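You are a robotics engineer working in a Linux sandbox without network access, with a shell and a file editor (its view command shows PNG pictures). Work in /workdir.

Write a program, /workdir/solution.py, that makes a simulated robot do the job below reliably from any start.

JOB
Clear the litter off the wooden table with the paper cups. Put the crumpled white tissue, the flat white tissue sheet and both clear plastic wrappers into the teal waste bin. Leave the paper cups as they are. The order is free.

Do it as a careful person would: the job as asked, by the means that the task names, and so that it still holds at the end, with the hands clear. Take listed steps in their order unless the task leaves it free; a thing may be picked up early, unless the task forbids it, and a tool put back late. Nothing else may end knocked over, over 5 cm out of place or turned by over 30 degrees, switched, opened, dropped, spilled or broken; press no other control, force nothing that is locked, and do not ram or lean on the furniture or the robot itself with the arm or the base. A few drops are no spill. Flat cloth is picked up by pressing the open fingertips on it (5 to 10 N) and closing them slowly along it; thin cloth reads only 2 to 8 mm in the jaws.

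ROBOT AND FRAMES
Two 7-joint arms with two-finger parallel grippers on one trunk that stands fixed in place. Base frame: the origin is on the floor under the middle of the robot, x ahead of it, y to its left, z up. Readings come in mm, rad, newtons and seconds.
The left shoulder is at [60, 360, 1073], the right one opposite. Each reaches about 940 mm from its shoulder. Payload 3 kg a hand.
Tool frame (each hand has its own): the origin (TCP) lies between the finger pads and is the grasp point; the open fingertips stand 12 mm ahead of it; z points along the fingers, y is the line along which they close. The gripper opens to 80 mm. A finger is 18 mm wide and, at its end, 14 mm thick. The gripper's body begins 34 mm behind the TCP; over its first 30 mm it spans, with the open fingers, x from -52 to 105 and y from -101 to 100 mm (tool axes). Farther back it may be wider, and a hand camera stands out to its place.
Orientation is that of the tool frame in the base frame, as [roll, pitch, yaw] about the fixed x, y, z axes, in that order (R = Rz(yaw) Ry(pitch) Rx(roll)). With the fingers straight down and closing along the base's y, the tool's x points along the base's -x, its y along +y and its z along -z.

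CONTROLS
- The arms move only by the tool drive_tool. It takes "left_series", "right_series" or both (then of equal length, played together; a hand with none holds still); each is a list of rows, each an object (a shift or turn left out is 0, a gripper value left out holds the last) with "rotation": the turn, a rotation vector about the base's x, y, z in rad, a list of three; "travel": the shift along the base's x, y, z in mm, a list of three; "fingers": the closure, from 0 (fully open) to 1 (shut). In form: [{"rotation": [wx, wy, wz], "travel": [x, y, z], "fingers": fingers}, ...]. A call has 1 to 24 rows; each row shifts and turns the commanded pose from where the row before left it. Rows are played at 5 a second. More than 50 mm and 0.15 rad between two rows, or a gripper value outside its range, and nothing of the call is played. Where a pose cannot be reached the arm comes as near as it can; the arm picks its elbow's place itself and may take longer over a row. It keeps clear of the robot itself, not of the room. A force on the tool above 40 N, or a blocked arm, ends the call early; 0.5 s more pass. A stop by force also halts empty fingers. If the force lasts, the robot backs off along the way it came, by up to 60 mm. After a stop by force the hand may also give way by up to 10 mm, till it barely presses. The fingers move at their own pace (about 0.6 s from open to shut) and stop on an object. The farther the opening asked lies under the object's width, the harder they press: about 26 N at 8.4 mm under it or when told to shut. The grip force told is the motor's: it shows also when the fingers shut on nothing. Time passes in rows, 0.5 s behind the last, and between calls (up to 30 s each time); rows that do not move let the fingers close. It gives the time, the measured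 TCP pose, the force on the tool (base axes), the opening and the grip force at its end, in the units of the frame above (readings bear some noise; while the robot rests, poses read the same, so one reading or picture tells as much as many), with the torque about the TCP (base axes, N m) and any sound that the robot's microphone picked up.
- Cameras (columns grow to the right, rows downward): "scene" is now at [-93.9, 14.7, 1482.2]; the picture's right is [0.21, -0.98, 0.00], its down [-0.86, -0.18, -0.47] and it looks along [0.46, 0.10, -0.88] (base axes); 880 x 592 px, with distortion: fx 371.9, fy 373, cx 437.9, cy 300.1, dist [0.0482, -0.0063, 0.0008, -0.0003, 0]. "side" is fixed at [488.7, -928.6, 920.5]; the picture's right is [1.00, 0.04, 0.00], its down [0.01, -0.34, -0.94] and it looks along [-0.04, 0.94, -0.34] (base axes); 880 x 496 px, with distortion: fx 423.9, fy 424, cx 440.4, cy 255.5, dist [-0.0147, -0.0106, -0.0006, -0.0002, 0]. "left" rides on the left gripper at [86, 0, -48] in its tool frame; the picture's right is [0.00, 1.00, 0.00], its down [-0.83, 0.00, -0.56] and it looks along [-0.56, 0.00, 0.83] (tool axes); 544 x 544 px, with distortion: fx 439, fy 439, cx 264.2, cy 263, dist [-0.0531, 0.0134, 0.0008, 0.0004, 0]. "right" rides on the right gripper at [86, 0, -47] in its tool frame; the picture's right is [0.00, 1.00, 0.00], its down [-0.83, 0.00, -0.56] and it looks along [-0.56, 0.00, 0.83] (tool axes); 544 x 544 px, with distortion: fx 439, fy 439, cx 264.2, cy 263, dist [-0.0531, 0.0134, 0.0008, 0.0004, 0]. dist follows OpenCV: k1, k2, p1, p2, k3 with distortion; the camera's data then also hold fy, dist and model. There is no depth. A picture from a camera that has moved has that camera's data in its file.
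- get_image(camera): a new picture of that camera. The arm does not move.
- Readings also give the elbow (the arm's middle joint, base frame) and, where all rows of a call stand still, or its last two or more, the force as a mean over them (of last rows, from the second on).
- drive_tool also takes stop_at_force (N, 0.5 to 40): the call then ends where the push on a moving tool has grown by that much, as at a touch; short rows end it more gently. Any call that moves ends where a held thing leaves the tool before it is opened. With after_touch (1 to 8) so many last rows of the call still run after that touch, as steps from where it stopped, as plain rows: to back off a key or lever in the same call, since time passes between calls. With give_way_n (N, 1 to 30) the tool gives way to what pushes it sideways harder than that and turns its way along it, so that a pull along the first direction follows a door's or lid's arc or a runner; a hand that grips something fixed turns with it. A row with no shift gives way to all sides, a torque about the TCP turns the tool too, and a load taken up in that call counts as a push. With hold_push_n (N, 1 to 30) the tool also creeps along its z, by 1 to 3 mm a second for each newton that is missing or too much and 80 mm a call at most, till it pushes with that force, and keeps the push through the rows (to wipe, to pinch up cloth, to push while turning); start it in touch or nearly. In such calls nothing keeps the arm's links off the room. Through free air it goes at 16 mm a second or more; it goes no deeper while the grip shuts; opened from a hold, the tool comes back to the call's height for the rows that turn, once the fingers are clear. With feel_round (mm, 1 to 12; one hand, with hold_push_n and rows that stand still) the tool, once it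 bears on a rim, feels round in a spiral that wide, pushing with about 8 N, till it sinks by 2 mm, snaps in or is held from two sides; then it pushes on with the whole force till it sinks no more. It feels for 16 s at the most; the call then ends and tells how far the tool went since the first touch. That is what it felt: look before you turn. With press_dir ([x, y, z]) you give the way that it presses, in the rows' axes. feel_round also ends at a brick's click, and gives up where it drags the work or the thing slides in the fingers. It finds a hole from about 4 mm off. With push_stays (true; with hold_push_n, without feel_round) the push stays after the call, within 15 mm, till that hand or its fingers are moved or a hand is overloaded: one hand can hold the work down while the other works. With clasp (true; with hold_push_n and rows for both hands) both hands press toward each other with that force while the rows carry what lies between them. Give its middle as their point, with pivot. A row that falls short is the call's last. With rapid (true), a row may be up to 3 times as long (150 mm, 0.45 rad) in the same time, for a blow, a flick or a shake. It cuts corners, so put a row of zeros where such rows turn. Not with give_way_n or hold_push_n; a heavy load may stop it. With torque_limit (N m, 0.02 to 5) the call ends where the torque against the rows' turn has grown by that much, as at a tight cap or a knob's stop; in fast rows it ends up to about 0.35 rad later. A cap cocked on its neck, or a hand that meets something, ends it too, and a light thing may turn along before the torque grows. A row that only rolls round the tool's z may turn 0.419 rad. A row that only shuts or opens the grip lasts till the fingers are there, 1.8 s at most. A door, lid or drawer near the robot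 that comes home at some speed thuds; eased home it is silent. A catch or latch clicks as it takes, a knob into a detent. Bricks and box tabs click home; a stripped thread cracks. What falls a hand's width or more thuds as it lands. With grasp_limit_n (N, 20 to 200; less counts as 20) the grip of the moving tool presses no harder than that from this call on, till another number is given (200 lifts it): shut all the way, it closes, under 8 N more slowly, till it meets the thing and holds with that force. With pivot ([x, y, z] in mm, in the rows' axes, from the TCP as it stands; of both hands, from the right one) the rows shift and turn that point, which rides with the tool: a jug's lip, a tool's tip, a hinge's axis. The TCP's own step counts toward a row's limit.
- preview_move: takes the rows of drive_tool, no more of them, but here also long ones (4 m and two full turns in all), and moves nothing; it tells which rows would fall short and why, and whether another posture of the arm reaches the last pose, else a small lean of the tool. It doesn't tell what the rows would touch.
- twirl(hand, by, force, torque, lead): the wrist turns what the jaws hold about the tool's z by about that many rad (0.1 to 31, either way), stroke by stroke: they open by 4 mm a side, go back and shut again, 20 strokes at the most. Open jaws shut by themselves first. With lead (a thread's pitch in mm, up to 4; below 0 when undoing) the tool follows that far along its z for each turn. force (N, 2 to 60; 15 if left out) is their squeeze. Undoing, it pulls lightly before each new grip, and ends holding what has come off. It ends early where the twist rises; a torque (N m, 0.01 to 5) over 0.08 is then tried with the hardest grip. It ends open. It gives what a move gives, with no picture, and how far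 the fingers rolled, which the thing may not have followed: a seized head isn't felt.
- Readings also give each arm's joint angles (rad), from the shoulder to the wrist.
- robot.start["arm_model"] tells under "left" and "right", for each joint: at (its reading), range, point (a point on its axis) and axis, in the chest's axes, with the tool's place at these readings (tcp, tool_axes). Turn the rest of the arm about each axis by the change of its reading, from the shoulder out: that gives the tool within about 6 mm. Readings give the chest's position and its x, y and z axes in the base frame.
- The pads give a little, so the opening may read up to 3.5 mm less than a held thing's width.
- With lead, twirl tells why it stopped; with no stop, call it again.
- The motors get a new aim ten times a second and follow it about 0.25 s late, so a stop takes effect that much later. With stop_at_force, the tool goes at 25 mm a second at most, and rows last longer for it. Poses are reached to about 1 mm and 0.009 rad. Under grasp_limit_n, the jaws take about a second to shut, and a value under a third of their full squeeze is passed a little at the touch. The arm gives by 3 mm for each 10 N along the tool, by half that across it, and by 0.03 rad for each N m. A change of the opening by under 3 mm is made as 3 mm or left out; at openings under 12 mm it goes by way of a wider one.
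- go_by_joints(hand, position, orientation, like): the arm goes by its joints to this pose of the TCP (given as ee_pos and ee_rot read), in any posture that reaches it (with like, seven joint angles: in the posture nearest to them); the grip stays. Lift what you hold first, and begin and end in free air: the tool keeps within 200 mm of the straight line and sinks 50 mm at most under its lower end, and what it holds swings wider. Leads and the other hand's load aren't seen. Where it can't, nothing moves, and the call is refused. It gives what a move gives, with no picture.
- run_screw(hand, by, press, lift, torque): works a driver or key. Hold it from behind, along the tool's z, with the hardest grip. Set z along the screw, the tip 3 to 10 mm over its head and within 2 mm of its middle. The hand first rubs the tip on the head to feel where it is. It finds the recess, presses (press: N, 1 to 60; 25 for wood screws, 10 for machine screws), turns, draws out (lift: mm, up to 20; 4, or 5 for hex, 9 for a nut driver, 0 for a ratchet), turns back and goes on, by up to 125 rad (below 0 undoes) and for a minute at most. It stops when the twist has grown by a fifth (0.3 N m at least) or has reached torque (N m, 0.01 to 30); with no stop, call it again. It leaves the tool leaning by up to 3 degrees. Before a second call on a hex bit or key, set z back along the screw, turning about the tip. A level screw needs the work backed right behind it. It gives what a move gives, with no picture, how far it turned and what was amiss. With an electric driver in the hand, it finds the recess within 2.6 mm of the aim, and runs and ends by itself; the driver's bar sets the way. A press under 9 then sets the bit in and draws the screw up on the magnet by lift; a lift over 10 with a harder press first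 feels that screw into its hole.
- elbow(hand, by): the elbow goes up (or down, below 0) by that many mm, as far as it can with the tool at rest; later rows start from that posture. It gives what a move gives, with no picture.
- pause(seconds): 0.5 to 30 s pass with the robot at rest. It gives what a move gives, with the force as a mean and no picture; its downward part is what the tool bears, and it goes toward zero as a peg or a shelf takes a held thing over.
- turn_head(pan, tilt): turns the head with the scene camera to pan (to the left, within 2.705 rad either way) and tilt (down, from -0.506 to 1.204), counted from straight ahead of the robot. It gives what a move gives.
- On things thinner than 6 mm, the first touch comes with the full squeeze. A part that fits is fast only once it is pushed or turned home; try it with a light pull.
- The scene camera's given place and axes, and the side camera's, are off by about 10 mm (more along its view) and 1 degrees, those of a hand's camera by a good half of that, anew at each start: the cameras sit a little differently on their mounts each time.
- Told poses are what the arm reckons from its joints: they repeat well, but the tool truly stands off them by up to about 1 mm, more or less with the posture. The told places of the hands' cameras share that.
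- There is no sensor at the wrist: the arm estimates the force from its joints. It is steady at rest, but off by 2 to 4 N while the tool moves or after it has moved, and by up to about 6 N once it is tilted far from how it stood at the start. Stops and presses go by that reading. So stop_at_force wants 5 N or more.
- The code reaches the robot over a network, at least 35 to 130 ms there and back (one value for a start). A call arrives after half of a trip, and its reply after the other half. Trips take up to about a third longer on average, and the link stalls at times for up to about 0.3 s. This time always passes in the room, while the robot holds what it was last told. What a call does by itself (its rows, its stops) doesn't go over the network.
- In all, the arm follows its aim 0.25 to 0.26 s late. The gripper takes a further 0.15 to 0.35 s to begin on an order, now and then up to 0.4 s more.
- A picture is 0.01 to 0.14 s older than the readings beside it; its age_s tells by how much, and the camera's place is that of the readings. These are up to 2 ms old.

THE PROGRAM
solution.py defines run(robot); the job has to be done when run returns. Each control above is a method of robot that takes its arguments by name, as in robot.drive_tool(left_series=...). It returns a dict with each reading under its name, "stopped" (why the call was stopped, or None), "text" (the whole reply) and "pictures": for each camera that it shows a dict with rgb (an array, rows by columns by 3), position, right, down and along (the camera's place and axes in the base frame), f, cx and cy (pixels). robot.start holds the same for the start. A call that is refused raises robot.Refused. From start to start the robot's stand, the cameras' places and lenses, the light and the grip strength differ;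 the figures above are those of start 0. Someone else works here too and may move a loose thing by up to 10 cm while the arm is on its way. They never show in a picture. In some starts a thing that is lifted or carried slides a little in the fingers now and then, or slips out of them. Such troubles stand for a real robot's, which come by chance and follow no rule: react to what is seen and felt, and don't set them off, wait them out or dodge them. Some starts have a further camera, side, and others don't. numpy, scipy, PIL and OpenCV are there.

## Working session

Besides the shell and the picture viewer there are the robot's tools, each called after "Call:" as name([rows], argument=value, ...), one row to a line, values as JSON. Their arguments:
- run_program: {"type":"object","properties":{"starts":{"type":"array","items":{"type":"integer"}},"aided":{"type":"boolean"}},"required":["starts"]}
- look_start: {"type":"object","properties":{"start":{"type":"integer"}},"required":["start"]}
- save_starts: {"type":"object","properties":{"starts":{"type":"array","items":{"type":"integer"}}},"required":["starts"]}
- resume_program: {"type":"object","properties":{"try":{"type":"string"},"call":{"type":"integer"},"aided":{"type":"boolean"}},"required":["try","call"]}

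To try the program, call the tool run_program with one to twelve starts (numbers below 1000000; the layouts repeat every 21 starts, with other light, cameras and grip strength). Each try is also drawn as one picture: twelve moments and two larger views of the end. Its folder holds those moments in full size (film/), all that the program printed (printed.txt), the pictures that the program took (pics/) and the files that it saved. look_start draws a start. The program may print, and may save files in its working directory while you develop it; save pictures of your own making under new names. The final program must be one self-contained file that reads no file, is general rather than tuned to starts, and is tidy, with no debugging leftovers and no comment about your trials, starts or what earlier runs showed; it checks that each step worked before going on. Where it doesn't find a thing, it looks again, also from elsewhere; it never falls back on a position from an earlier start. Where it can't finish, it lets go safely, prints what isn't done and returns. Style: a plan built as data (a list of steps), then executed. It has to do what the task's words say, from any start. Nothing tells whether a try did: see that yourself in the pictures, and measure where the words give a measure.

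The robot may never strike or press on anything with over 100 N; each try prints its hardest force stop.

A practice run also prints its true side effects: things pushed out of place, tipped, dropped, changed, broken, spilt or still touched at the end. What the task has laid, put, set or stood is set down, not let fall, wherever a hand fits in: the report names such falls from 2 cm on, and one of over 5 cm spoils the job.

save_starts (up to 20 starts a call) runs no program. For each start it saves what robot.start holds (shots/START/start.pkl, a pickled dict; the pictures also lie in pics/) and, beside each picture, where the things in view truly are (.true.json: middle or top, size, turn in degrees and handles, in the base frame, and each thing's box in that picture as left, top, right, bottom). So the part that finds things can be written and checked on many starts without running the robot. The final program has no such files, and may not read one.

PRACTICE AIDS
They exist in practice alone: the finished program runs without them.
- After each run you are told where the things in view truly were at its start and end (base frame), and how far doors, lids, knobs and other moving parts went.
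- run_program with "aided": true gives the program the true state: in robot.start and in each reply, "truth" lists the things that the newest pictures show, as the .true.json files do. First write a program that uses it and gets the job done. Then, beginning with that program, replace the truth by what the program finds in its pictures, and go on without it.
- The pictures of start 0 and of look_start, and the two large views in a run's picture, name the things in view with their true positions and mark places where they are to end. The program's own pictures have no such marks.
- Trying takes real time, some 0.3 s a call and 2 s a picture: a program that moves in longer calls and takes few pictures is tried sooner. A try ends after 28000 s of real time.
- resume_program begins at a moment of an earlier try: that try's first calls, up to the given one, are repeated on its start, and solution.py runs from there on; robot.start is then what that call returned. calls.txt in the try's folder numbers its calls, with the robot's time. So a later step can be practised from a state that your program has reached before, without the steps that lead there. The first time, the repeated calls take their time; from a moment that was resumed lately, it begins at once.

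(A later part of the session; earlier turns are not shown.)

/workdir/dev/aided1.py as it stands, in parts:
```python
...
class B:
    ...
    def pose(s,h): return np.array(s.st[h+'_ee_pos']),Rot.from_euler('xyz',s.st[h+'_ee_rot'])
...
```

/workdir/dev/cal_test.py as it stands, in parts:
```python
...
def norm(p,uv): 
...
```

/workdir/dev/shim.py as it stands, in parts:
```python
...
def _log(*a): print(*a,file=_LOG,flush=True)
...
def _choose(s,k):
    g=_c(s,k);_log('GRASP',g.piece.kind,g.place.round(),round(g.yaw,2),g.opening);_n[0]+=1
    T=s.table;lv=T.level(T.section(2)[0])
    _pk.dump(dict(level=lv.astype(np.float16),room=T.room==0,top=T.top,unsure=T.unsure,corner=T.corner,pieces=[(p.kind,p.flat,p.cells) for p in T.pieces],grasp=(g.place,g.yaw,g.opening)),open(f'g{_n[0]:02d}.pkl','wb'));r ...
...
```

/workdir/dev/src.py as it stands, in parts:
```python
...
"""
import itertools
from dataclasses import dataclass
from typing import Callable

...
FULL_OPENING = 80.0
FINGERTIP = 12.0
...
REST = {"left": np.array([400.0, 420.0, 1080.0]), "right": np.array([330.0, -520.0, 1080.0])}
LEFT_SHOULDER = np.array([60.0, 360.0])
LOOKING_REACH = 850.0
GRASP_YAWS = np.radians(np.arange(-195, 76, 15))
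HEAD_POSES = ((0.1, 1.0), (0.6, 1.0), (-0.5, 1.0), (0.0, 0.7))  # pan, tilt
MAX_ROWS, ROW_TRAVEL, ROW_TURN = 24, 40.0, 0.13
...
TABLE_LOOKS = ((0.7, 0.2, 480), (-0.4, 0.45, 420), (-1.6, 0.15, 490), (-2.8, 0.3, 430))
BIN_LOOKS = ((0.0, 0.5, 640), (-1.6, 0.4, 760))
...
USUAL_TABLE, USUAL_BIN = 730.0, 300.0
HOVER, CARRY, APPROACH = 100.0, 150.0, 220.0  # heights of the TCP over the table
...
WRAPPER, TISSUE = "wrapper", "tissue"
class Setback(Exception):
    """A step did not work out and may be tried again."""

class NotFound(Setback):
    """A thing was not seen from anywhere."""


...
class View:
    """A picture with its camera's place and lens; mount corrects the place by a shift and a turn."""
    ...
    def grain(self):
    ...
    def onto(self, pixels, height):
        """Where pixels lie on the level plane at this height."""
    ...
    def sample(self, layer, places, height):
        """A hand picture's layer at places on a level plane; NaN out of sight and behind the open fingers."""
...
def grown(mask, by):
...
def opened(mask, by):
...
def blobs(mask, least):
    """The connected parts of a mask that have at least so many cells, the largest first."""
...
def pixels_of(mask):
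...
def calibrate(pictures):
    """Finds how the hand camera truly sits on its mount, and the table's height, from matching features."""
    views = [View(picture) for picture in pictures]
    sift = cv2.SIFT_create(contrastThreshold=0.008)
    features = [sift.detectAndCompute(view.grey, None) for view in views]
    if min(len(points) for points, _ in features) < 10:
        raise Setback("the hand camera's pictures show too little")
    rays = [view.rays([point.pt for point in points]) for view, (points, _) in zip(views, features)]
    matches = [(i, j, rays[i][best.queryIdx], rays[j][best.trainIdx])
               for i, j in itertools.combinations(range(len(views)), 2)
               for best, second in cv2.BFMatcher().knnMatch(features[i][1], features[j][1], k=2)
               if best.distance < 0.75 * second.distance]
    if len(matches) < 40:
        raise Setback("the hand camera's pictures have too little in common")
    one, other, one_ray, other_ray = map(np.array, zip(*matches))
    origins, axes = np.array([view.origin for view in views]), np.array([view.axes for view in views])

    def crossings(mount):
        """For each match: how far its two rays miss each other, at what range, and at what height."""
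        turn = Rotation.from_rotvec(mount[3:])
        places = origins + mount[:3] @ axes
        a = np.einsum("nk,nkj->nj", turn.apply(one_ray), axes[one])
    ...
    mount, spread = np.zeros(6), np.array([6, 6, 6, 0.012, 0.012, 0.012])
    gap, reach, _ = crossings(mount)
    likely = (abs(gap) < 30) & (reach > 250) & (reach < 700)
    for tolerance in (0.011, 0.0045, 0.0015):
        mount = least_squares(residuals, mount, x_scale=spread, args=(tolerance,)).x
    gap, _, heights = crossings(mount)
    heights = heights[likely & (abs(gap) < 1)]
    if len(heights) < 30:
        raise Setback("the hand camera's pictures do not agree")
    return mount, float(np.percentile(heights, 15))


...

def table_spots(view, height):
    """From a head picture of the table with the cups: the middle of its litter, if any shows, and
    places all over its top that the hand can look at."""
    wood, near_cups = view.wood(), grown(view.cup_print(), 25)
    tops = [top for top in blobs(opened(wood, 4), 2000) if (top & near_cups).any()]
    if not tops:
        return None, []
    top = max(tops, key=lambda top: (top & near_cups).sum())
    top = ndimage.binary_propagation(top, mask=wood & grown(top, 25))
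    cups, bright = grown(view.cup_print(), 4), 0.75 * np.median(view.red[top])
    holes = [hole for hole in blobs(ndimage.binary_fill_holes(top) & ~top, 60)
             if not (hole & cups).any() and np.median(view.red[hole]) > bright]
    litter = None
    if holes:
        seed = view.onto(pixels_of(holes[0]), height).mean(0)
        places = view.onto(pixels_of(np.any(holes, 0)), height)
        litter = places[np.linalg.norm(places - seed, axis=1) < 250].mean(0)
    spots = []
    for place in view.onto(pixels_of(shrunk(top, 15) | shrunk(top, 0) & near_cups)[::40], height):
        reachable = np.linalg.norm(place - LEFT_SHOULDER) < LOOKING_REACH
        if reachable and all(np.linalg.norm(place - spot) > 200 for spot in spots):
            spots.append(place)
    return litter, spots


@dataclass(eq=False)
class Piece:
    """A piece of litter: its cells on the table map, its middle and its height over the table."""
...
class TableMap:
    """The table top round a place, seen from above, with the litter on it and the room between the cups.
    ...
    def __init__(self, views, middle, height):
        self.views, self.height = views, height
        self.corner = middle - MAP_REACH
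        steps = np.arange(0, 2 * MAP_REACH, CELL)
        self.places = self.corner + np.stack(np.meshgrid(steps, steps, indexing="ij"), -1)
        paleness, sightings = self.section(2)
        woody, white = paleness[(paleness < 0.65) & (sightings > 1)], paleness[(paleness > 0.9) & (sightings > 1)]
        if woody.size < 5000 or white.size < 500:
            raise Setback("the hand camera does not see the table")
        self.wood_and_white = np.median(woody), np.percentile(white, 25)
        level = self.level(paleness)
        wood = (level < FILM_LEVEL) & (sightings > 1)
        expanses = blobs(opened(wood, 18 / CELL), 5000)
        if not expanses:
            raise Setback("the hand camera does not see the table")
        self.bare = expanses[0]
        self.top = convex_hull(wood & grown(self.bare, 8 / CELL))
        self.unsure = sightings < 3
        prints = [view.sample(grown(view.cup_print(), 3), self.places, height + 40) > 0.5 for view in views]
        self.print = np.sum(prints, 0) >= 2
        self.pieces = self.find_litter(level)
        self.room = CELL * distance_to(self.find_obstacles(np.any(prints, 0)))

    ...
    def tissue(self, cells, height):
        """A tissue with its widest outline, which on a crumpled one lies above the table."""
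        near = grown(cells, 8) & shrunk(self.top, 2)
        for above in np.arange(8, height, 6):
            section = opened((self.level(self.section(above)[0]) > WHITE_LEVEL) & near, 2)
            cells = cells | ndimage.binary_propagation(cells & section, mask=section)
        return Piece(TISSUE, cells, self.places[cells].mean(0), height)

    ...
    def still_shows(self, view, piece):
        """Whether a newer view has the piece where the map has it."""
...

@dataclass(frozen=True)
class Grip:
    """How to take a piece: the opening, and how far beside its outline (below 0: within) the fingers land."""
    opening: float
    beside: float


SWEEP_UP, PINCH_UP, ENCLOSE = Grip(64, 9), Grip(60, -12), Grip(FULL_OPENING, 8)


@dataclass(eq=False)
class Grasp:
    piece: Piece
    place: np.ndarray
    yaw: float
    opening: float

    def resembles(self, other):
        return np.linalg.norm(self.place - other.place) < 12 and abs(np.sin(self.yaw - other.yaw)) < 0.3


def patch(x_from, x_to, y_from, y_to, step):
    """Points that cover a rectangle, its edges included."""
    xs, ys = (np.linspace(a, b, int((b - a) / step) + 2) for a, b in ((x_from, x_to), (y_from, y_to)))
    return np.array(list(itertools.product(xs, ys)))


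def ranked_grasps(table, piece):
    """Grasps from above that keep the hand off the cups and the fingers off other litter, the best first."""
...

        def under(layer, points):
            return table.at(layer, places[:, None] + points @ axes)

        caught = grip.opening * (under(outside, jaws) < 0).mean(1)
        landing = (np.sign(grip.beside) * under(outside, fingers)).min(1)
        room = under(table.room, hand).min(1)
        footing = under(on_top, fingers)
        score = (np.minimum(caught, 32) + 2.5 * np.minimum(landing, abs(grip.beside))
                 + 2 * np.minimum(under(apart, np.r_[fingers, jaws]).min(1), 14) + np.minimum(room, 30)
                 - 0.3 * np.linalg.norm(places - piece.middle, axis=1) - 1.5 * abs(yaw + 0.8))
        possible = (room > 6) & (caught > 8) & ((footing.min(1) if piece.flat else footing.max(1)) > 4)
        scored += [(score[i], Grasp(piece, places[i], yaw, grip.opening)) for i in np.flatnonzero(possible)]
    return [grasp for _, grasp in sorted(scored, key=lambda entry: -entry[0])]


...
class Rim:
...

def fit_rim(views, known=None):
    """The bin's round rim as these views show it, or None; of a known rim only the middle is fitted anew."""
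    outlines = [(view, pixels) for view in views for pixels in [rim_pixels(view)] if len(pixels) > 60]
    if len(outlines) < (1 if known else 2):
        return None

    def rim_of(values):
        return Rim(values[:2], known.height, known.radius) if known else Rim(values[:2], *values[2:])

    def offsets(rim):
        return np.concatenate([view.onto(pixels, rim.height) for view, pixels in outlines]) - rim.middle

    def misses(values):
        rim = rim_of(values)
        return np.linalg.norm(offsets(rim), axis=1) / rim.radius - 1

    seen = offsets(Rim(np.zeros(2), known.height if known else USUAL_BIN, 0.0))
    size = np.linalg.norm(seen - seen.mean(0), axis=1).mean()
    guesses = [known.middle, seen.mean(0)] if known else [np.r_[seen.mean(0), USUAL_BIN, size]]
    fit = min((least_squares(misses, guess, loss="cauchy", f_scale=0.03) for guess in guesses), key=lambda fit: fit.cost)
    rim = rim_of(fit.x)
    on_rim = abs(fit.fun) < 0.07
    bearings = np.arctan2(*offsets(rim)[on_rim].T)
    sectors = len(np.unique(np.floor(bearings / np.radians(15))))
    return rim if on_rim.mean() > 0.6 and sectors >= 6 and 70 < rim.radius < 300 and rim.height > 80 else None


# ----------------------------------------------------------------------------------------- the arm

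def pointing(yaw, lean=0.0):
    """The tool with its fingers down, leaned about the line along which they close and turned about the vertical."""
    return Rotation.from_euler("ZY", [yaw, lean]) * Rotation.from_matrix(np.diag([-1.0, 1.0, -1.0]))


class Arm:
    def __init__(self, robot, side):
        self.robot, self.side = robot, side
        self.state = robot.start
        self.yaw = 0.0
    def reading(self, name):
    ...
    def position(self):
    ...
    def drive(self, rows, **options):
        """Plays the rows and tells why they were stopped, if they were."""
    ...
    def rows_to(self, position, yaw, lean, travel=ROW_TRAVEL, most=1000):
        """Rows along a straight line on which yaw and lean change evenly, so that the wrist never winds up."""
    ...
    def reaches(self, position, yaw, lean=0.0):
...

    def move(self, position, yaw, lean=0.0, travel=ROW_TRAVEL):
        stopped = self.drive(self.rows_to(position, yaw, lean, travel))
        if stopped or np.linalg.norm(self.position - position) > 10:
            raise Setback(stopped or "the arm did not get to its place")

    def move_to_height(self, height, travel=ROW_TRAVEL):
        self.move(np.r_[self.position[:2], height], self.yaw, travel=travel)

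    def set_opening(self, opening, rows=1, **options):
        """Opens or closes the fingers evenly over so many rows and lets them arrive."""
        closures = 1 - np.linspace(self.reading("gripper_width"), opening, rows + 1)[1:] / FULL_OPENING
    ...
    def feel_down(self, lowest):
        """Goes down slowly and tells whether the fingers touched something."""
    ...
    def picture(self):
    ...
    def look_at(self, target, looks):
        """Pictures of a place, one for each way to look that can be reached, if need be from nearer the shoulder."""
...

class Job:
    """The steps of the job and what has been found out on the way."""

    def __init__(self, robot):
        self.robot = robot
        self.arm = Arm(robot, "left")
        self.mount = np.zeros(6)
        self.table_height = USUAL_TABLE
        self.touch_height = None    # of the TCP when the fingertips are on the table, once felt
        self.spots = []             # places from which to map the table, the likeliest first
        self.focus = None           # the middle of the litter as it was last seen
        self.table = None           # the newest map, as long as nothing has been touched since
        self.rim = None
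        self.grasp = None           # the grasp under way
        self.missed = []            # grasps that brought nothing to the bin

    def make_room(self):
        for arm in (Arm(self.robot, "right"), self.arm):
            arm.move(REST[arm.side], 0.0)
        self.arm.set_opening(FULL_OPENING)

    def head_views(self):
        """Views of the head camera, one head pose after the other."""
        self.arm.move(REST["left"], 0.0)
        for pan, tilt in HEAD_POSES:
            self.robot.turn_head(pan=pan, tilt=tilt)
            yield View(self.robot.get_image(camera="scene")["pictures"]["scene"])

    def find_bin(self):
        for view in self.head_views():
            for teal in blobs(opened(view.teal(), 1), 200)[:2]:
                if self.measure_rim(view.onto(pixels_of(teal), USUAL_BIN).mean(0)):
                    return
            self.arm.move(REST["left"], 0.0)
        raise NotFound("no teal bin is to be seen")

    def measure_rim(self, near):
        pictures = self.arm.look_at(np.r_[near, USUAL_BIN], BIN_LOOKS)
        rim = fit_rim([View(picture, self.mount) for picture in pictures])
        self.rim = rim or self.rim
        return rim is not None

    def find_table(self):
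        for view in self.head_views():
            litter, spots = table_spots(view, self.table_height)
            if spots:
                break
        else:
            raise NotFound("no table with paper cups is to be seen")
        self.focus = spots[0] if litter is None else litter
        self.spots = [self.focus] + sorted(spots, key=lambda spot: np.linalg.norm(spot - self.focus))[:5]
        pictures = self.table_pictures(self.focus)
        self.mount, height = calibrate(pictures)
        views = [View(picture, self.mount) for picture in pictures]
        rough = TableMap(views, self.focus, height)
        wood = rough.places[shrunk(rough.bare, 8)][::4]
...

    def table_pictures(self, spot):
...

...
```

```bash
cd /workdir/dev; python - <<'E'
s=open('src.py').read()
def rep(a,b):
    global s
    assert s.count(a)==1,(s.count(a),a)
    s=s.replace(a,b)
def between(a,b,new):
    global s
    i=s.index(a);j=s.index(b,i) if b else len(s)
    s=s[:i]+new+s[j:]
rep("LOOKING_REACH = 850.0","LOOKING_REACH = 780.0")
rep("import itertools\n","import itertools\nfrom collections import Counter\n")
between("def table_spots(","@dataclass(eq=False)\nclass Piece",'''def table_spots(view, height):
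    """From a head picture of the table with the cups: the middle of its litter, if any shows, and the
    middles of its bare parts within reach, the largest first."""
    wood, cup_print = view.wood(), view.cup_print()
    near_cups = grown(cup_print, 25)
    top = max(blobs(opened(wood, 4), 2000), key=lambda top: (top & near_cups).sum(), default=None)
    if top is None or not (top & near_cups).any():
        return None, []
    places = view.onto(pixels_of(top), height)
    places = places[np.linalg.norm(places - LEFT_SHOULDER, axis=1) < LOOKING_REACH]
    tiles, sizes = np.unique(places // 220, axis=0, return_counts=True)
    spots = [places[(places // 220 == tiles[i]).all(1)].mean(0) for i in np.argsort(-sizes) if sizes[i] > 300]

    top = ndimage.binary_propagation(top, mask=wood & grown(top, 25))
    cups, bright = grown(cup_print, 4), 0.75 * np.median(view.red[top])
    holes = [hole for hole in blobs(ndimage.binary_fill_holes(top) & ~top, 60)
             if not (hole & cups).any() and np.median(view.red[hole]) > bright]
    middles = np.array([view.onto(pixels_of(hole), height).mean(0) for hole in holes]).reshape(-1, 2)
    middles = middles[np.linalg.norm(middles - LEFT_SHOULDER, axis=1) < LOOKING_REACH + 100]
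    if not len(middles):
        return None, spots
    places = view.onto(pixels_of(np.any(holes, 0)), height)
    return places[np.linalg.norm(places - middles[0], axis=1) < 250].mean(0), spots


''')
rep("for above in np.arange(8, height, 6):","for above in np.arange(7, 0.7 * height, 5):")
between('@dataclass(frozen=True)\nclass Grip','def patch','''@dataclass(frozen=True)
class Grip:
    """How to take a piece: the opening, how much of the piece should lie between the fingers, and how
    far beside its outline (below 0: within it) they should land."""
    opening: float
    bite: float
    beside: float


SWEEP_UP, PINCH_UP, ENCLOSE = Grip(64, 32, 9), Grip(60, 60, -12), Grip(FULL_OPENING, 60, 4)


@dataclass(eq=False)
class Grasp:
    table: TableMap
    piece: Piece
    place: np.ndarray
    yaw: float
    opening: float

    def resembles(self, other):
        return np.linalg.norm(self.place - other.place) < 12 and abs(np.sin(self.yaw - other.yaw)) < 0.3


''')
rep("np.minimum(caught, 32) + 2.5 * np.minimum","np.minimum(caught, grip.bite) + 3 * np.minimum")
rep("Grasp(piece, places[i], yaw, grip.opening)) for i in np.flatnonzero(possible)]","Grasp(table, piece, places[i], yaw, grip.opening)) for i in np.flatnonzero(possible)]")
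between("def fit_rim(","# ----------------------------------------------------------------------------------------- the arm",'''def fit_rim(views, known=None):
    """The bin's round rim as the views show it, or None. One view is enough if its radius is known."""
    outlines = [(view, pixels) for view, pixels in zip(views, map(rim_pixels, views)) if len(pixels) > 60]
    if len(outlines) < (1 if known else 2):
        return None

    def outline_at(height):
        return np.concatenate([view.onto(pixels, height) for view, pixels in outlines])

    def rim_of(values):
        return Rim(values[:2], values[2], known.radius if known else values[3])

    def misses(values):
        rim = rim_of(values)
        return np.linalg.norm(outline_at(rim.height) - rim.middle, axis=1) / rim.radius - 1

    if known:
        guess = np.r_[known.middle, known.height]
    else:
        outline = outline_at(USUAL_BIN)
        guess = np.r_[outline.mean(0), USUAL_BIN, np.linalg.norm(outline - outline.mean(0), axis=1).mean()]
    fit = least_squares(misses, least_squares(misses, guess, loss="soft_l1", f_scale=0.03).x, loss="cauchy", f_scale=0.02)
    rim, on_rim = rim_of(fit.x), abs(fit.fun) < 0.05
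    bearings = np.arctan2(*(outline_at(rim.height) - rim.middle)[on_rim].T)
    sectors = len(np.unique(bearings // np.radians(15)))
    plausible = abs(rim.height - known.height) < 40 if known else 70 < rim.radius < 300 and rim.height > 80
    return rim if plausible and on_rim.mean() > 0.6 and sectors >= 6 else None


def rim_is_clean(view, rim):
    """Whether nothing pale hangs over the rim."""
    bearings = np.radians(np.arange(0, 360, 2))
    ring = rim.middle + 0.9 * rim.radius * np.c_[np.cos(bearings), np.sin(bearings)]
    red = view.sample(view.red, ring, rim.height)
    return np.sum(red > 2 * np.nanmedian(red) + 25) < 4


''')
between("    def move(self, position, yaw","    def move_to_height",'''    def move(self, position, yaw, lean=0.0, travel=ROW_TRAVEL):
        """Goes to a pose. A stop for a lost load is passed over while the fingers still feel the load."""
        for _ in range(3):
            stopped = self.drive(self.rows_to(position, yaw, lean, travel))
            if not (stopped and "left the tool" in stopped and self.holding):
                break
        if stopped or np.linalg.norm(self.position - position) > 10:
            raise Setback(stopped or "the arm did not get to its place")

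''')
between("class Job:",None,'''class Job:
    """The steps of the job and what has been found out on the way."""

    def __init__(self, robot):
        self.robot = robot
        self.arm = Arm(robot, "left")
        self.mount = np.zeros(6)
        self.table_height = USUAL_TABLE
        self.touch_height = None    # of the TCP with the fingertips on the table, once that has been felt
        self.spots = []             # places from which to map the table, the likeliest first
        self.focus = None           # the middle of the litter as it was last seen
        self.rim = None
        self.grasp = None           # the grasp under way
        self.missed = []            # grasps that brought nothing to the bin
        self.binned = Counter()

    @property
    def carry_height(self):
        return self.table_height + CARRY

    def make_room(self):
        for arm in (Arm(self.robot, "right"), self.arm):
            arm.move(REST[arm.side], 0.0)
        self.arm.set_opening(FULL_OPENING)

    def head_views(self):
        """Views of the head camera with the arm out of its way, one head pose after the other."""
        for pan, tilt in HEAD_POSES:
            self.arm.move(REST["left"], 0.0)
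            self.robot.turn_head(pan=pan, tilt=tilt)
            yield View(self.robot.get_image(camera="scene")["pictures"]["scene"])

    def hand_views(self, pictures):
        return [View(picture, self.mount) for picture in pictures]

    def find_table(self):
        litter, spots = None, []
        for view in self.head_views():
            litter, seen = table_spots(view, self.table_height)
            if litter is not None:
                spots = [litter] + sorted(seen, key=lambda spot: np.linalg.norm(spot - litter))
                break
            spots = spots or seen
        if not spots:
            raise NotFound("no table with paper cups is to be seen")
        self.focus, self.spots = spots[0], spots[:6]

    def measure_table(self):
        """Calibrates the hand camera over the table and measures the table's height by its grain."""
        for spot in self.spots:
            try:
                pictures = self.table_pictures(spot)
                self.mount, height = calibrate(pictures)
                table = TableMap(self.hand_views(pictures), spot, height)
            except Unseen:
                continue
            wood = table.places[table.bare][::4]
            height, agreement = sharpest_height(table.views, wood, height + np.arange(-20, 12))
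            if agreement > 0.1:
                self.table_height = height
                return
        raise NotFound("the table's height cannot be measured")

    def table_pictures(self, spot):
        pictures = self.arm.look_at(np.r_[spot, self.table_height], TABLE_LOOKS)
        if len(pictures) < 3:
            raise Unseen("the hand cannot look there from enough sides")
        return pictures

    def map_table(self, spot):
        table = TableMap(self.hand_views(self.table_pictures(spot)), spot, self.table_height)
        if table.pieces:
            middles = np.array([piece.middle for piece in table.pieces])
            self.focus = (middles.min(0) + middles.max(0)) / 2
        return table

    def find_bin(self):
        for view in self.head_views():
            for teal in blobs(opened(view.teal(), 1), 200)[:2]:
                if self.measure_rim(view.onto(pixels_of(teal), USUAL_BIN).mean(0)):
                    return
        raise NotFound("no teal bin is to be seen")

    def measure_rim(self, near):
        """Measures the bin from two sides, and tells whether it could."""
        rim = fit_rim(self.hand_views(self.arm.look_at(np.r_[near, USUAL_BIN], BIN_LOOKS)))
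        self.rim = rim or self.rim
        return rim is not None

    def sight_rim(self):
        """Updates the bin's place from where the hand is, and tells whether it could."""
        rim = fit_rim([View(self.arm.picture(), self.mount)], self.rim)
        if rim:
            self.rim.middle = rim.middle
        return rim is not None

    def bin_pieces(self, kind, count):
        while self.binned[kind] < count:
            self.bin_piece(self.choose_grasp(kind))

    def choose_grasp(self, kind):
        """Maps the table from one spot after the other until a piece of this kind can be grasped.
        A crumpled piece goes before a flat one, a large one before a small one."""
        waiting, mapped, complaint = [self.focus, *self.spots], [], f"no further {kind} is to be seen on the table"
        while waiting:
            spot = waiting.pop(0)
            if any(np.linalg.norm(spot - other) < 60 for other in mapped):
                continue
            mapped.append(spot)
            try:
                table = self.map_table(spot)
            except Unseen:
                continue
            for piece in sorted(table.pieces, key=lambda piece: (piece.flat, -piece.cells.sum())):
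                if piece.kind == kind:
                    grasp = self.fresh_grasp(table, piece)
                    if grasp:
                        return grasp
                    waiting.insert(0, piece.middle)
                    complaint = f"the hand cannot get at a {kind}"
        raise NotFound(complaint)

    def fresh_grasp(self, table, piece):
        """The best grasp that the arm reaches and that has not failed already, or None."""
        too_far = []
        for grasp in ranked_grasps(table, piece):
            if not any(grasp.resembles(other) for other in self.missed + too_far):
                if self.arm.reaches(np.r_[grasp.place, self.table_height + FINGERTIP], grasp.yaw):
                    return grasp
                too_far.append(grasp)
            if len(too_far) > 12:
                break
        return None

    def bin_piece(self, grasp):
        for above in (APPROACH, HOVER):
            self.arm.move(np.r_[grasp.place, self.table_height + above], grasp.yaw)
        if not grasp.table.still_shows(View(self.arm.picture(), self.mount), grasp.piece):
            raise Setback("the piece no longer lies where it was seen")
        self.grasp = grasp
        self.missed.append(grasp)
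        self.pick_up(grasp)
        try:
            self.carry_to_bin(grasp.table)
        except Setback:
            if self.arm.holding or not self.over_bin():
                raise
        self.release()
        self.grasp, self.missed = None, []
        self.binned[grasp.piece.kind] += 1
        self.arm.move_to_height(self.carry_height)

    def pick_up(self, grasp):
        """Feels for the table, pinches up a flat piece while pressing on it or encloses a crumpled one, and lifts."""
        arm = self.arm
        touch = self.touch_height or self.table_height + FINGERTIP
        arm.set_opening(grasp.opening)
        arm.move(np.r_[grasp.place, touch + max(grasp.piece.height, 10) + 12], grasp.yaw, travel=20)
        if not arm.feel_down(touch - 10):
            raise Setback("the fingers did not meet the table")
        if arm.position[2] > touch + 9:
            raise Setback("a finger landed on something")
        if grasp.piece.flat:
            self.touch_height = min(arm.position[2], self.touch_height or np.inf)
            arm.set_opening(13, rows=11, hold_push_n=6)
            arm.set_opening(0)
        else:
            arm.move_to_height(max(touch + 3, arm.position[2]))
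            for opening in (20, 10, 0):
                arm.set_opening(opening, rows=4 if opening else 1)
                if arm.reading("grip_force") > 5:
                    break
        self.check_hold("the fingers closed on nothing")
        arm.move_to_height(self.carry_height, travel=15)
        self.check_hold("the piece slipped out when it was lifted")

    def check_hold(self, complaint):
        if not self.arm.holding:
            raise Setback(complaint)

    def carry_to_bin(self, table):
        """Takes the piece over the bin and down toward it, making sure at both heights that the bin is below."""
        arm = self.arm
        arm.move(np.r_[self.rim.middle, self.carry_height], 0.0)
        self.check_hold("the piece slipped out on the way")
        if not self.sight_rim() and not self.measure_rim(self.rim.middle):
            self.rim = None
            self.find_bin()
        for _ in range(3):
            arm.move(np.r_[self.rim.middle, self.carry_height], 0.0)
            self.check_hold("the piece slipped out on the way")
            arm.move_to_height(self.release_height(table))
            self.sight_rim()
            if self.over_bin(0.3):
                return
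            arm.move_to_height(self.carry_height)
        raise Setback("the hand did not get over the bin")

    def over_bin(self, share=0.6):
        """Whether the hand is within this share of the rim's radius from the bin's middle."""
        return bool(self.rim) and np.linalg.norm(self.arm.position[:2] - self.rim.middle) < share * self.rim.radius

    def release_height(self, table):
        """As low over the bin as the arm gets; the hand stays above the table unless it fits beside it."""
        if np.linalg.norm(table.places[table.top] - self.rim.middle, axis=1).min() < 135:
            return self.carry_height
        heights = np.arange(self.rim.height + 60, self.carry_height, 20)
        return next((z for z in heights if self.arm.reaches(np.r_[self.rim.middle, z - 10], 0.0)), self.carry_height)

    def release(self):
        """Opens the fingers, then shuts them once to feel that nothing has stayed between them."""
        for _ in range(3):
            self.arm.set_opening(FULL_OPENING, rows=3)
            self.arm.set_opening(0)
            stuck = self.arm.holding
            self.arm.set_opening(FULL_OPENING)
            if not stuck:
                return
            self.arm.drive([{"travel": [0.0, 0.0, rise]} for rise in (25.0, -25.0) * 3])
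        raise Setback("the piece stays between the fingers")

    def clear_leftovers(self):
        """Looks the table over with both cameras and bins whatever still lies there."""
        for _ in range(4):
            litter, _ = table_spots(next(self.head_views()), self.table_height)
            spots = self.spots[:1] if litter is None else [litter, self.spots[0]]
            piece = next((piece for spot in spots for piece in self.map_table(spot).pieces), None)
            if piece is None:
                return
            self.bin_piece(self.choose_grasp(piece.kind))
        raise Setback("litter is still on the table")

    def check_bin(self):
        if not self.rim:
            self.find_bin()
        views = self.hand_views(self.arm.look_at(np.r_[self.rim.middle, USUAL_BIN], BIN_LOOKS))
        rim = fit_rim(views)
        if not rim or not all(rim_is_clean(view, rim) for view in views):
            raise Setback("the bin's rim is not clear")

    def let_go(self):
        """Frees the hand and raises it. What it holds goes into the bin if that is below, else back on the table."""
        arm, grasp, self.grasp = self.arm, self.grasp, None
        if grasp and arm.holding and not self.over_bin():
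            if arm.position[2] < self.table_height or np.linalg.norm(arm.position[:2] - grasp.place) > 20:
                arm.move_to_height(self.carry_height)
                arm.move(np.r_[grasp.place, self.carry_height], grasp.yaw)
            arm.move_to_height(self.table_height + FINGERTIP + 10, travel=15)
        if grasp:
            arm.set_opening(grasp.opening)
        if arm.position[2] < self.carry_height - 10:
            arm.move_to_height(self.carry_height, travel=25)
        arm.set_opening(FULL_OPENING)

    def withdraw(self):
        self.let_go()
        self.arm.move(REST["left"], 0.0)


# ---------------------------------------------------------------------------------------- the plan

@dataclass(frozen=True)
class Step:
    """What to do, how often to try it, and whether the later steps depend on it."""
    task: str
    action: Callable
    arguments: tuple = ()
    tries: int = 3
    vital: bool = False


# The wrappers go first because film that lies on a tissue cannot be told from it.
PLAN = [
    Step("move the arms out of the head camera's way", Job.make_room, vital=True),
    Step("find the table with the cups", Job.find_table, vital=True),
    Step("measure the table", Job.measure_table, vital=True),
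    Step("find the bin", Job.find_bin, vital=True),
    Step("put both wrappers into the bin", Job.bin_pieces, (WRAPPER, 2), tries=8),
    Step("put the crumpled and the flat tissue into the bin", Job.bin_pieces, (TISSUE, 2), tries=8),
    Step("make sure that no litter is left on the table", Job.clear_leftovers),
    Step("make sure that nothing hangs on the bin's rim", Job.check_bin, tries=2),
]
LAST_STEP = Step("draw the hand back", Job.withdraw)


def execute(job, step):
    """Carries out a step, freeing the hand after every setback, and tells whether it worked."""
    for _ in range(step.tries):
        try:
            step.action(job, *step.arguments)
            print(f"Done: {step.task}.")
            return True
        except (Setback, job.robot.Refused) as trouble:
            print(f"Setback ({step.task}): {trouble}.")
            try:
                job.let_go()
            except (Setback, job.robot.Refused) as hindrance:
                print(f"Setback (let go): {hindrance}.")
            if isinstance(trouble, NotFound):
                break
    return False


def run(robot):
    job = Job(robot)
    undone = []
    for index, step in enumerate(PLAN):
        if execute(job, step):
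            continue
        if step.vital:
            undone = PLAN[index:]
            break
        undone.append(step)
    else:
        undone = [step for step in undone if not execute(job, step)]
    if not execute(job, LAST_STEP):
        undone.append(LAST_STEP)
    for step in undone:
        print(f"Not done: {step.task}.")
''')
rep('''class NotFound(Setback):''','''class Unseen(Setback):
    """The pictures from one spot were of no use."""


class NotFound(Setback):''')
for m in ["the hand camera's pictures show too little","the hand camera's pictures have too little in common","the hand camera's pictures do not agree"]:
    rep(f'Setback("{m}")',f'Unseen("{m}")')
s=s.replace('Setback("the hand camera does not see the table")','Unseen("the hand camera does not see the table")')
open('src.py','w').write(s)
h=open('shim.py').read()
h=h.replace("T=s.table;","T=g.table;")
h+='''_sh=sharpest_height
def sharpest_height(v,p,h):
    r=_sh(v,p,h);_log('  sharp',len(p),np.round(r,2));return r
'''
open('shim.py','w').write(h)
E
python off.py | cut -c1-260; python t.py; cat src.py shim.py > ../solution.py
```

```text
11 [564. 116.] 14 z 711.8 708.8 0.62 [0.4  1.09] [('t', [648.0, 147.0], 3, 10759), ('t', [532.0, 72.0], 27, 5206), ('w', [542.0, 210.0], 0, 4101), ('w', [686.0, 223.0], 0, 1849)] (array([ 346., -172.]), 334, 130) [1.5 0.9 1.1]
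12 [609. 163.] 12 z 710.7 708.7 0.52 [0.39 1.1 ] [('t', [647.0, 146.0], 3, 11367), ('t', [526.0, 71.0], 27, 5404), ('w', [538.0, 214.0], 0, 4252), ('w', [687.0, 223.0], 0, 1829)] (array([ 344., -170.]), 333, 133) [1.5 0.8 1.3]
13 [591. 143.] 14 z 712.3 710.3 0.57 [0.42 1.17] [('t', [648.0, 145.0], 6, 11349), ('t', [527.0, 69.0], 30, 5404), ('w', [539.0, 212.0], 0, 4203), ('w', [689.0, 221.0], 0, 1827)] (array([ 344., -174.]), 321, 137) [1.6 0.8 1.3]
14 [592. 152.] 14 z 714.4 712.4 0.56 [0.43 1.22] [('t', [650.0, 147.0], 3, 11547), ('t', [528.0, 70.0], 27, 5609), ('w', [540.0, 214.0], 0, 4270), ('w', [690.0, 224.0], 0, 1894)] (array([ 346., -171.]), 326, 137) [1.5 0.8 1.3]
15 [584. 139.] 15 z 712.0 711.0 0.52 [0.39 1.12] [('t', [648.0, 146.0], 3, 10597), ('t', [530.0, 72.0], 24, 4920), ('w', [542.0, 211.0], 0, 4054), ('w', [687.0, 221.0], 0, 1845)] (array([ 342., -173.]), 322, 134) [1.5 0.7 1.1]
16 [607. 158.] 14 z 714.2 711.2 0.4 [0.37 1.11] [('t', [649.0, 147.0], 3, 10849), ('t', [530.0, 72.0], 24, 5082), ('w', [543.0, 212.0], 0, 4113), ('w', [688.0, 222.0], 0, 1865)] (array([ 345., -173.]), 321, 134) [1.6 0.7 1.1]
22 [577.  92.] 14 z 714.3 712.3 0.5 [0.39 1.11] [('t', [649.0, 95.0], 3, 11045), ('t', [530.0, 20.0], 27, 5341), ('w', [542.0, 161.0], 0, 4279), ('w', [688.0, 171.0], 0, 1878)] (array([ 346., -224.]), 327, 134) [1.3 0.7 1.1]
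24 [620. 138.] 14 z 708.9 707.9 0.57 [0.39 1.11] [('t', [699.0, 143.0], 6, 11601), ('t', [575.0, 69.0], 30, 5521), ('w', [590.0, 214.0], 0, 4286), ('w', [741.0, 221.0], 0, 1923)] (array([ 393., -171.]), 340, 133) [1.3 0.7 1.1]
/006_start1 o[3, -4] b[0, -2] o[3, -3] b[-1, -4] o[3, -4] b[0, -4] o[4, -4] b[-4, -6]
/006_start2 o[-17, -11] b[-16, -8] o[-20, -11] bNone o[-16, -10] b[-18, -8]
007_start10 o[-1, -4] b[-3, -3] o[2, -4] b[-2, -4] o[1, -4] b[-5, -5] o[-2, -2] b[-4, -3]
/007_start3 o[-3, -12] b[-6, -8] o[-4, -12] bNone o[-3, -11] b[-3, -10]
/007_start4 o[-1, -12] b[-4, -7] o[-2, -12] b[-2, -7] o[-2, -11] b[-4, -6] o[-1, -12] b[-8, -6]
/007_start5 o[1, -3] b[1, 0] o[1, -2] bNone o[2, -3] b[-4, -2]
/007_start6 o[4, -4] b[-11, -12] o[5, -4] bNone o[5, -3] b[4, -4]
/007_start7 o[1, -3] b[-6, -5] o[0, -4] b[-2, -4] o[1, -3] b[-1, -4] o[-1, -5] b[-4, -2]
/007_start8 o[1, -5] b[-2, -6] o[0, -7] b[-1, -6] o[1, -6] b[-2, -7]
/007_start9 o[-1, 2] b[-3, 2] o[-2, 1] bNone o[-1, 1] b[-4, 2]
```

View /workdir/dev/o.png

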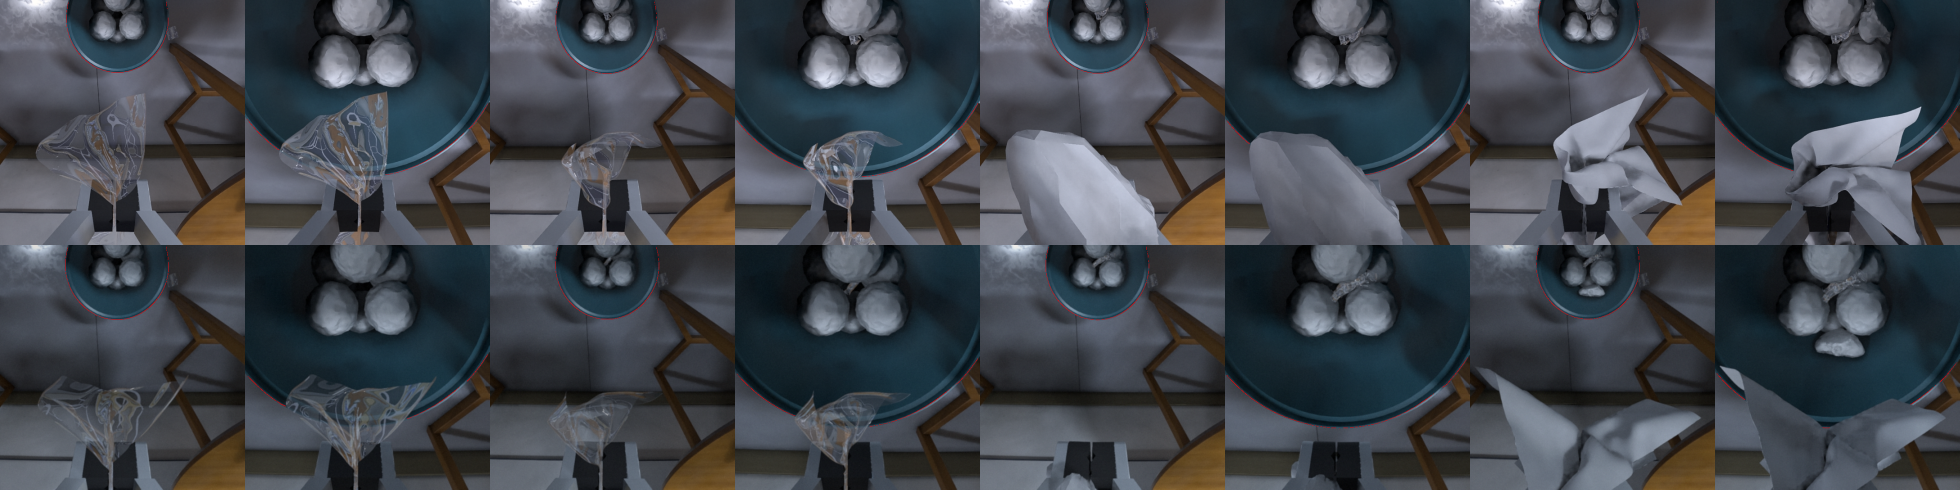

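Call:
run_program(starts=[44,45,46,47,48,49])

```text
start 44: the program ran to its end; ended at 260 s after 186 calls; force stops 0; side effects: none; picture: runs/010_start44/film.png
truly, at the start (base frame, mm): crumpled tissue middle [528.0, 72.0, 726.0]; teal waste bin middle [345.0, -172.0, 165.0], turned -90.0 degrees; clear plastic wrapper middle [542.0, 212.0, 715.0], its own corners [[497.0, 254.0, 724.0], [480.0, 212.0, 711.0], [578.0, 163.0, 718.0], [602.0, 202.0, 716.0]], 79% lying open; tissue sheet middle [651.0, 145.0, 714.0], its own corners [[576.0, 180.0, 711.0], [593.0, 94.0, 722.0], [721.0, 131.0, 720.0], [710.0, 198.0, 710.0]], 90% lying open; clear plastic wrapper middle [695.0, 210.0, 719.0], its own corners [[687.0, 253.0, 726.0], [654.0, 237.0, 725.0], [700.0, 160.0, 722.0], [721.0, 176.0, 713.0]], 73% lying open; paper cup middle [493.0, 414.0, 743.0], turned 153.0 degrees; paper cup middle [495.0, 418.0, 742.0], turned 153.0 degrees; paper cup middle [498.0, 423.0, 742.0], turned 153.0 degrees; paper cup middle [501.0, 428.0, 741.0], turned 153.0 degrees; paper cup middle [646.0, 404.0, 741.0], turned -22.0 degrees; paper cup middle [548.0, 532.0, 758.0], turned -56.0 degrees; paper cup middle [548.0, 532.0, 753.0], turned -56.0 degrees; paper cup middle [741.0, 349.0, 743.0], turned 9.0 degrees; paper cup middle [741.0, 355.0, 743.0], turned 144.0 degrees; paper cup middle [741.0, 360.0, 742.0], turned 144.0 degrees; paper cup middle [655.0, 488.0, 742.0], turned -117.0 degrees
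truly, at the end (base frame, mm): 
Done: move the arms out of the head camera's way.
Done: find the table with the cups.
Done: measure the table.
Done: find the bin.
Done: put both wrappers into the bin.
Done: put the crumpled and the flat tissue into the bin.
Done: make sure that no litter is left on the table.
Done: make sure that nothing hangs on the bin's rim.
Done: draw the hand back.

start 45: the program ran to its end; ended at 283 s after 190 calls; force stops 0; side effects: none; picture: runs/010_start45/film.png
truly, at the start (base frame, mm): crumpled tissue middle [578.0, 72.0, 726.0]; teal waste bin middle [395.0, -172.0, 165.0], turned -90.0 degrees; clear plastic wrapper middle [592.0, 212.0, 715.0], its own corners [[547.0, 254.0, 724.0], [530.0, 212.0, 711.0], [628.0, 163.0, 718.0], [652.0, 202.0, 716.0]], 79% lying open; tissue sheet middle [701.0, 145.0, 714.0], its own corners [[626.0, 180.0, 711.0], [643.0, 94.0, 722.0], [771.0, 131.0, 720.0], [760.0, 198.0, 710.0]], 90% lying open; clear plastic wrapper middle [745.0, 210.0, 719.0], its own corners [[737.0, 253.0, 726.0], [704.0, 237.0, 725.0], [750.0, 160.0, 722.0], [771.0, 176.0, 713.0]], 73% lying open; paper cup middle [543.0, 414.0, 743.0], turned 153.0 degrees; paper cup middle [545.0, 418.0, 742.0], turned 153.0 degrees; paper cup middle [548.0, 423.0, 742.0], turned 153.0 degrees; paper cup middle [551.0, 428.0, 741.0], turned 153.0 degrees; paper cup middle [696.0, 404.0, 741.0], turned -22.0 degrees; paper cup middle [598.0, 532.0, 758.0], turned -56.0 degrees; paper cup middle [598.0, 532.0, 753.0], turned -56.0 degrees; paper cup middle [791.0, 349.0, 743.0], turned 9.0 degrees; paper cup middle [705.0, 488.0, 742.0], turned -117.0 degrees; paper cup middle [791.0, 355.0, 743.0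], turned 144.0 degrees; paper cup middle [791.0, 360.0, 742.0], turned 144.0 degrees
truly, at the end (base frame, mm): 
Done: move the arms out of the head camera's way.
Done: find the table with the cups.
Done: measure the table.
Done: find the bin.
Done: put both wrappers into the bin.
Done: put the crumpled and the flat tissue into the bin.
Done: make sure that no litter is left on the table.
Done: make sure that nothing hangs on the bin's rim.
Done: draw the hand back.

start 46: the program ran to its end; ended at 263 s after 194 calls; force stops 0; side effects: none; picture: runs/010_start46/film.png
truly, at the start (base frame, mm): crumpled tissue middle [528.0, 22.0, 726.0]; teal waste bin middle [345.0, -222.0, 165.0], turned -90.0 degrees; clear plastic wrapper middle [542.0, 162.0, 715.0], its own corners [[497.0, 204.0, 724.0], [480.0, 162.0, 711.0], [578.0, 113.0, 718.0], [602.0, 152.0, 716.0]], 79% lying open; tissue sheet middle [651.0, 95.0, 714.0], its own corners [[576.0, 130.0, 711.0], [593.0, 44.0, 722.0], [721.0, 81.0, 720.0], [710.0, 148.0, 710.0]], 90% lying open; clear plastic wrapper middle [695.0, 160.0, 719.0], its own corners [[687.0, 203.0, 726.0], [654.0, 187.0, 725.0], [700.0, 110.0, 722.0], [721.0, 126.0, 713.0]], 73% lying open; paper cup middle [493.0, 364.0, 743.0], turned 153.0 degrees; paper cup middle [495.0, 368.0, 742.0], turned 153.0 degrees; paper cup middle [498.0, 373.0, 742.0], turned 153.0 degrees; paper cup middle [501.0, 378.0, 741.0], turned 153.0 degrees; paper cup middle [646.0, 354.0, 741.0], turned -22.0 degrees; paper cup middle [548.0, 482.0, 758.0], turned -56.0 degrees; paper cup middle [548.0, 482.0, 753.0], turned -56.0 degrees; paper cup middle [655.0, 438.0, 742.0], turned -117.0 degrees; paper cup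 middle [663.0, 434.0, 742.0], turned 80.0 degrees; paper cup middle [741.0, 299.0, 743.0], turned 9.0 degrees; paper cup middle [741.0, 305.0, 743.0], turned 144.0 degrees
truly, at the end (base frame, mm): 
Done: move the arms out of the head camera's way.
Done: find the table with the cups.
Done: measure the table.
Done: find the bin.
Done: put both wrappers into the bin.
Done: put the crumpled and the flat tissue into the bin.
Done: make sure that no litter is left on the table.
Done: make sure that nothing hangs on the bin's rim.
Done: draw the hand back.

start 47: the program ran to its end; ended at 276 s after 186 calls; force stops 1, the hardest at 40 N; side effects: none; picture: runs/010_start47/film.png
truly, at the start (base frame, mm): crumpled tissue middle [528.0, 72.0, 726.0]; teal waste bin middle [345.0, -172.0, 165.0], turned -90.0 degrees; clear plastic wrapper middle [542.0, 212.0, 715.0], its own corners [[497.0, 254.0, 724.0], [480.0, 212.0, 711.0], [578.0, 163.0, 718.0], [602.0, 202.0, 716.0]], 79% lying open; tissue sheet middle [651.0, 145.0, 714.0], its own corners [[576.0, 180.0, 711.0], [593.0, 94.0, 722.0], [721.0, 131.0, 720.0], [710.0, 198.0, 710.0]], 90% lying open; clear plastic wrapper middle [695.0, 210.0, 719.0], its own corners [[687.0, 253.0, 726.0], [654.0, 237.0, 725.0], [700.0, 160.0, 722.0], [721.0, 176.0, 713.0]], 73% lying open; paper cup middle [646.0, 404.0, 741.0], turned -22.0 degrees; paper cup middle [493.0, 414.0, 743.0], turned 153.0 degrees; paper cup middle [495.0, 418.0, 742.0], turned 153.0 degrees; paper cup middle [498.0, 423.0, 742.0], turned 153.0 degrees; paper cup middle [501.0, 428.0, 741.0], turned 153.0 degrees; paper cup middle [741.0, 349.0, 743.0], turned 9.0 degrees; paper cup middle [741.0, 355.0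, 743.0], turned 144.0 degrees; paper cup middle [741.0, 360.0, 742.0], turned 144.0 degrees; paper cup middle [741.0, 365.0, 742.0], turned 32.0 degrees; paper cup middle [741.0, 371.0, 741.0], turned 9.0 degrees; paper cup middle [655.0, 488.0, 742.0], turned -117.0 degrees
truly, at the end (base frame, mm): 
Done: move the arms out of the head camera's way.
Done: find the table with the cups.
Done: measure the table.
Done: find the bin.
Done: put both wrappers into the bin.
Done: put the crumpled and the flat tissue into the bin.
Done: make sure that no litter is left on the table.
Done: make sure that nothing hangs on the bin's rim.
Done: draw the hand back.

start 48: the program ran to its end; ended at 267 s after 189 calls; force stops 0; side effects: none; picture: runs/010_start48/film.png
truly, at the start (base frame, mm): crumpled tissue middle [578.0, 72.0, 726.0]; teal waste bin middle [395.0, -172.0, 165.0], turned -90.0 degrees; clear plastic wrapper middle [592.0, 212.0, 715.0], its own corners [[547.0, 254.0, 724.0], [530.0, 212.0, 711.0], [628.0, 163.0, 718.0], [652.0, 202.0, 716.0]], 79% lying open; tissue sheet middle [701.0, 145.0, 714.0], its own corners [[626.0, 180.0, 711.0], [643.0, 94.0, 722.0], [771.0, 131.0, 720.0], [760.0, 198.0, 710.0]], 90% lying open; clear plastic wrapper middle [745.0, 210.0, 719.0], its own corners [[737.0, 253.0, 726.0], [704.0, 237.0, 725.0], [750.0, 160.0, 722.0], [771.0, 176.0, 713.0]], 73% lying open; paper cup middle [543.0, 414.0, 743.0], turned 153.0 degrees; paper cup middle [545.0, 418.0, 742.0], turned 153.0 degrees; paper cup middle [548.0, 423.0, 742.0], turned 153.0 degrees; paper cup middle [551.0, 428.0, 741.0], turned 153.0 degrees; paper cup middle [598.0, 532.0, 758.0], turned -56.0 degrees; paper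 cup middle [598.0, 532.0, 753.0], turned -56.0 degrees; paper cup middle [696.0, 404.0, 741.0], turned -22.0 degrees; paper cup middle [705.0, 488.0, 742.0], turned -117.0 degrees; paper cup middle [713.0, 484.0, 742.0], turned 80.0 degrees; paper cup middle [585.0, 616.0, 764.0], turned -33.0 degrees; paper cup middle [730.0, 554.0, 795.0], turned -175.0 degrees
truly, at the end (base frame, mm): 
Done: move the arms out of the head camera's way.
Done: find the table with the cups.
Done: measure the table.
Done: find the bin.
Done: put both wrappers into the bin.
Done: put the crumpled and the flat tissue into the bin.
Done: make sure that no litter is left on the table.
Done: make sure that nothing hangs on the bin's rim.
Done: draw the hand back.

start 49: the program ran to its end; ended at 262 s after 194 calls; force stops 0; side effects: none; picture: runs/010_start49/film.png
truly, at the start (base frame, mm): crumpled tissue middle [528.0, 22.0, 726.0]; teal waste bin middle [345.0, -222.0, 165.0], turned -90.0 degrees; clear plastic wrapper middle [542.0, 162.0, 715.0], its own corners [[497.0, 204.0, 724.0], [480.0, 162.0, 711.0], [578.0, 113.0, 718.0], [602.0, 152.0, 716.0]], 79% lying open; tissue sheet middle [651.0, 95.0, 714.0], its own corners [[576.0, 130.0, 711.0], [593.0, 44.0, 722.0], [721.0, 81.0, 720.0], [710.0, 148.0, 710.0]], 90% lying open; clear plastic wrapper middle [695.0, 160.0, 719.0], its own corners [[687.0, 203.0, 726.0], [654.0, 187.0, 725.0], [700.0, 110.0, 722.0], [721.0, 126.0, 713.0]], 73% lying open; paper cup middle [646.0, 354.0, 741.0], turned -22.0 degrees; paper cup middle [493.0, 364.0, 743.0], turned 153.0 degrees; paper cup middle [495.0, 368.0, 742.0], turned 153.0 degrees; paper cup middle [498.0, 373.0, 742.0],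 turned 153.0 degrees; paper cup middle [501.0, 378.0, 741.0], turned 153.0 degrees; paper cup middle [741.0, 299.0, 743.0], turned 9.0 degrees; paper cup middle [655.0, 438.0, 742.0], turned -117.0 degrees; paper cup middle [741.0, 305.0, 743.0], turned 144.0 degrees; paper cup middle [741.0, 310.0, 742.0], turned 144.0 degrees; paper cup middle [663.0, 434.0, 742.0], turned 80.0 degrees; paper cup middle [741.0, 315.0, 742.0], turned 32.0 degrees
truly, at the end (base frame, mm): 
Done: move the arms out of the head camera's way.
Done: find the table with the cups.
Done: measure the table.
Done: find the bin.
Done: put both wrappers into the bin.
Done: put the crumpled and the flat tissue into the bin.
Done: make sure that no litter is left on the table.
Done: make sure that nothing hangs on the bin's rim.
Done: draw the hand back.
```

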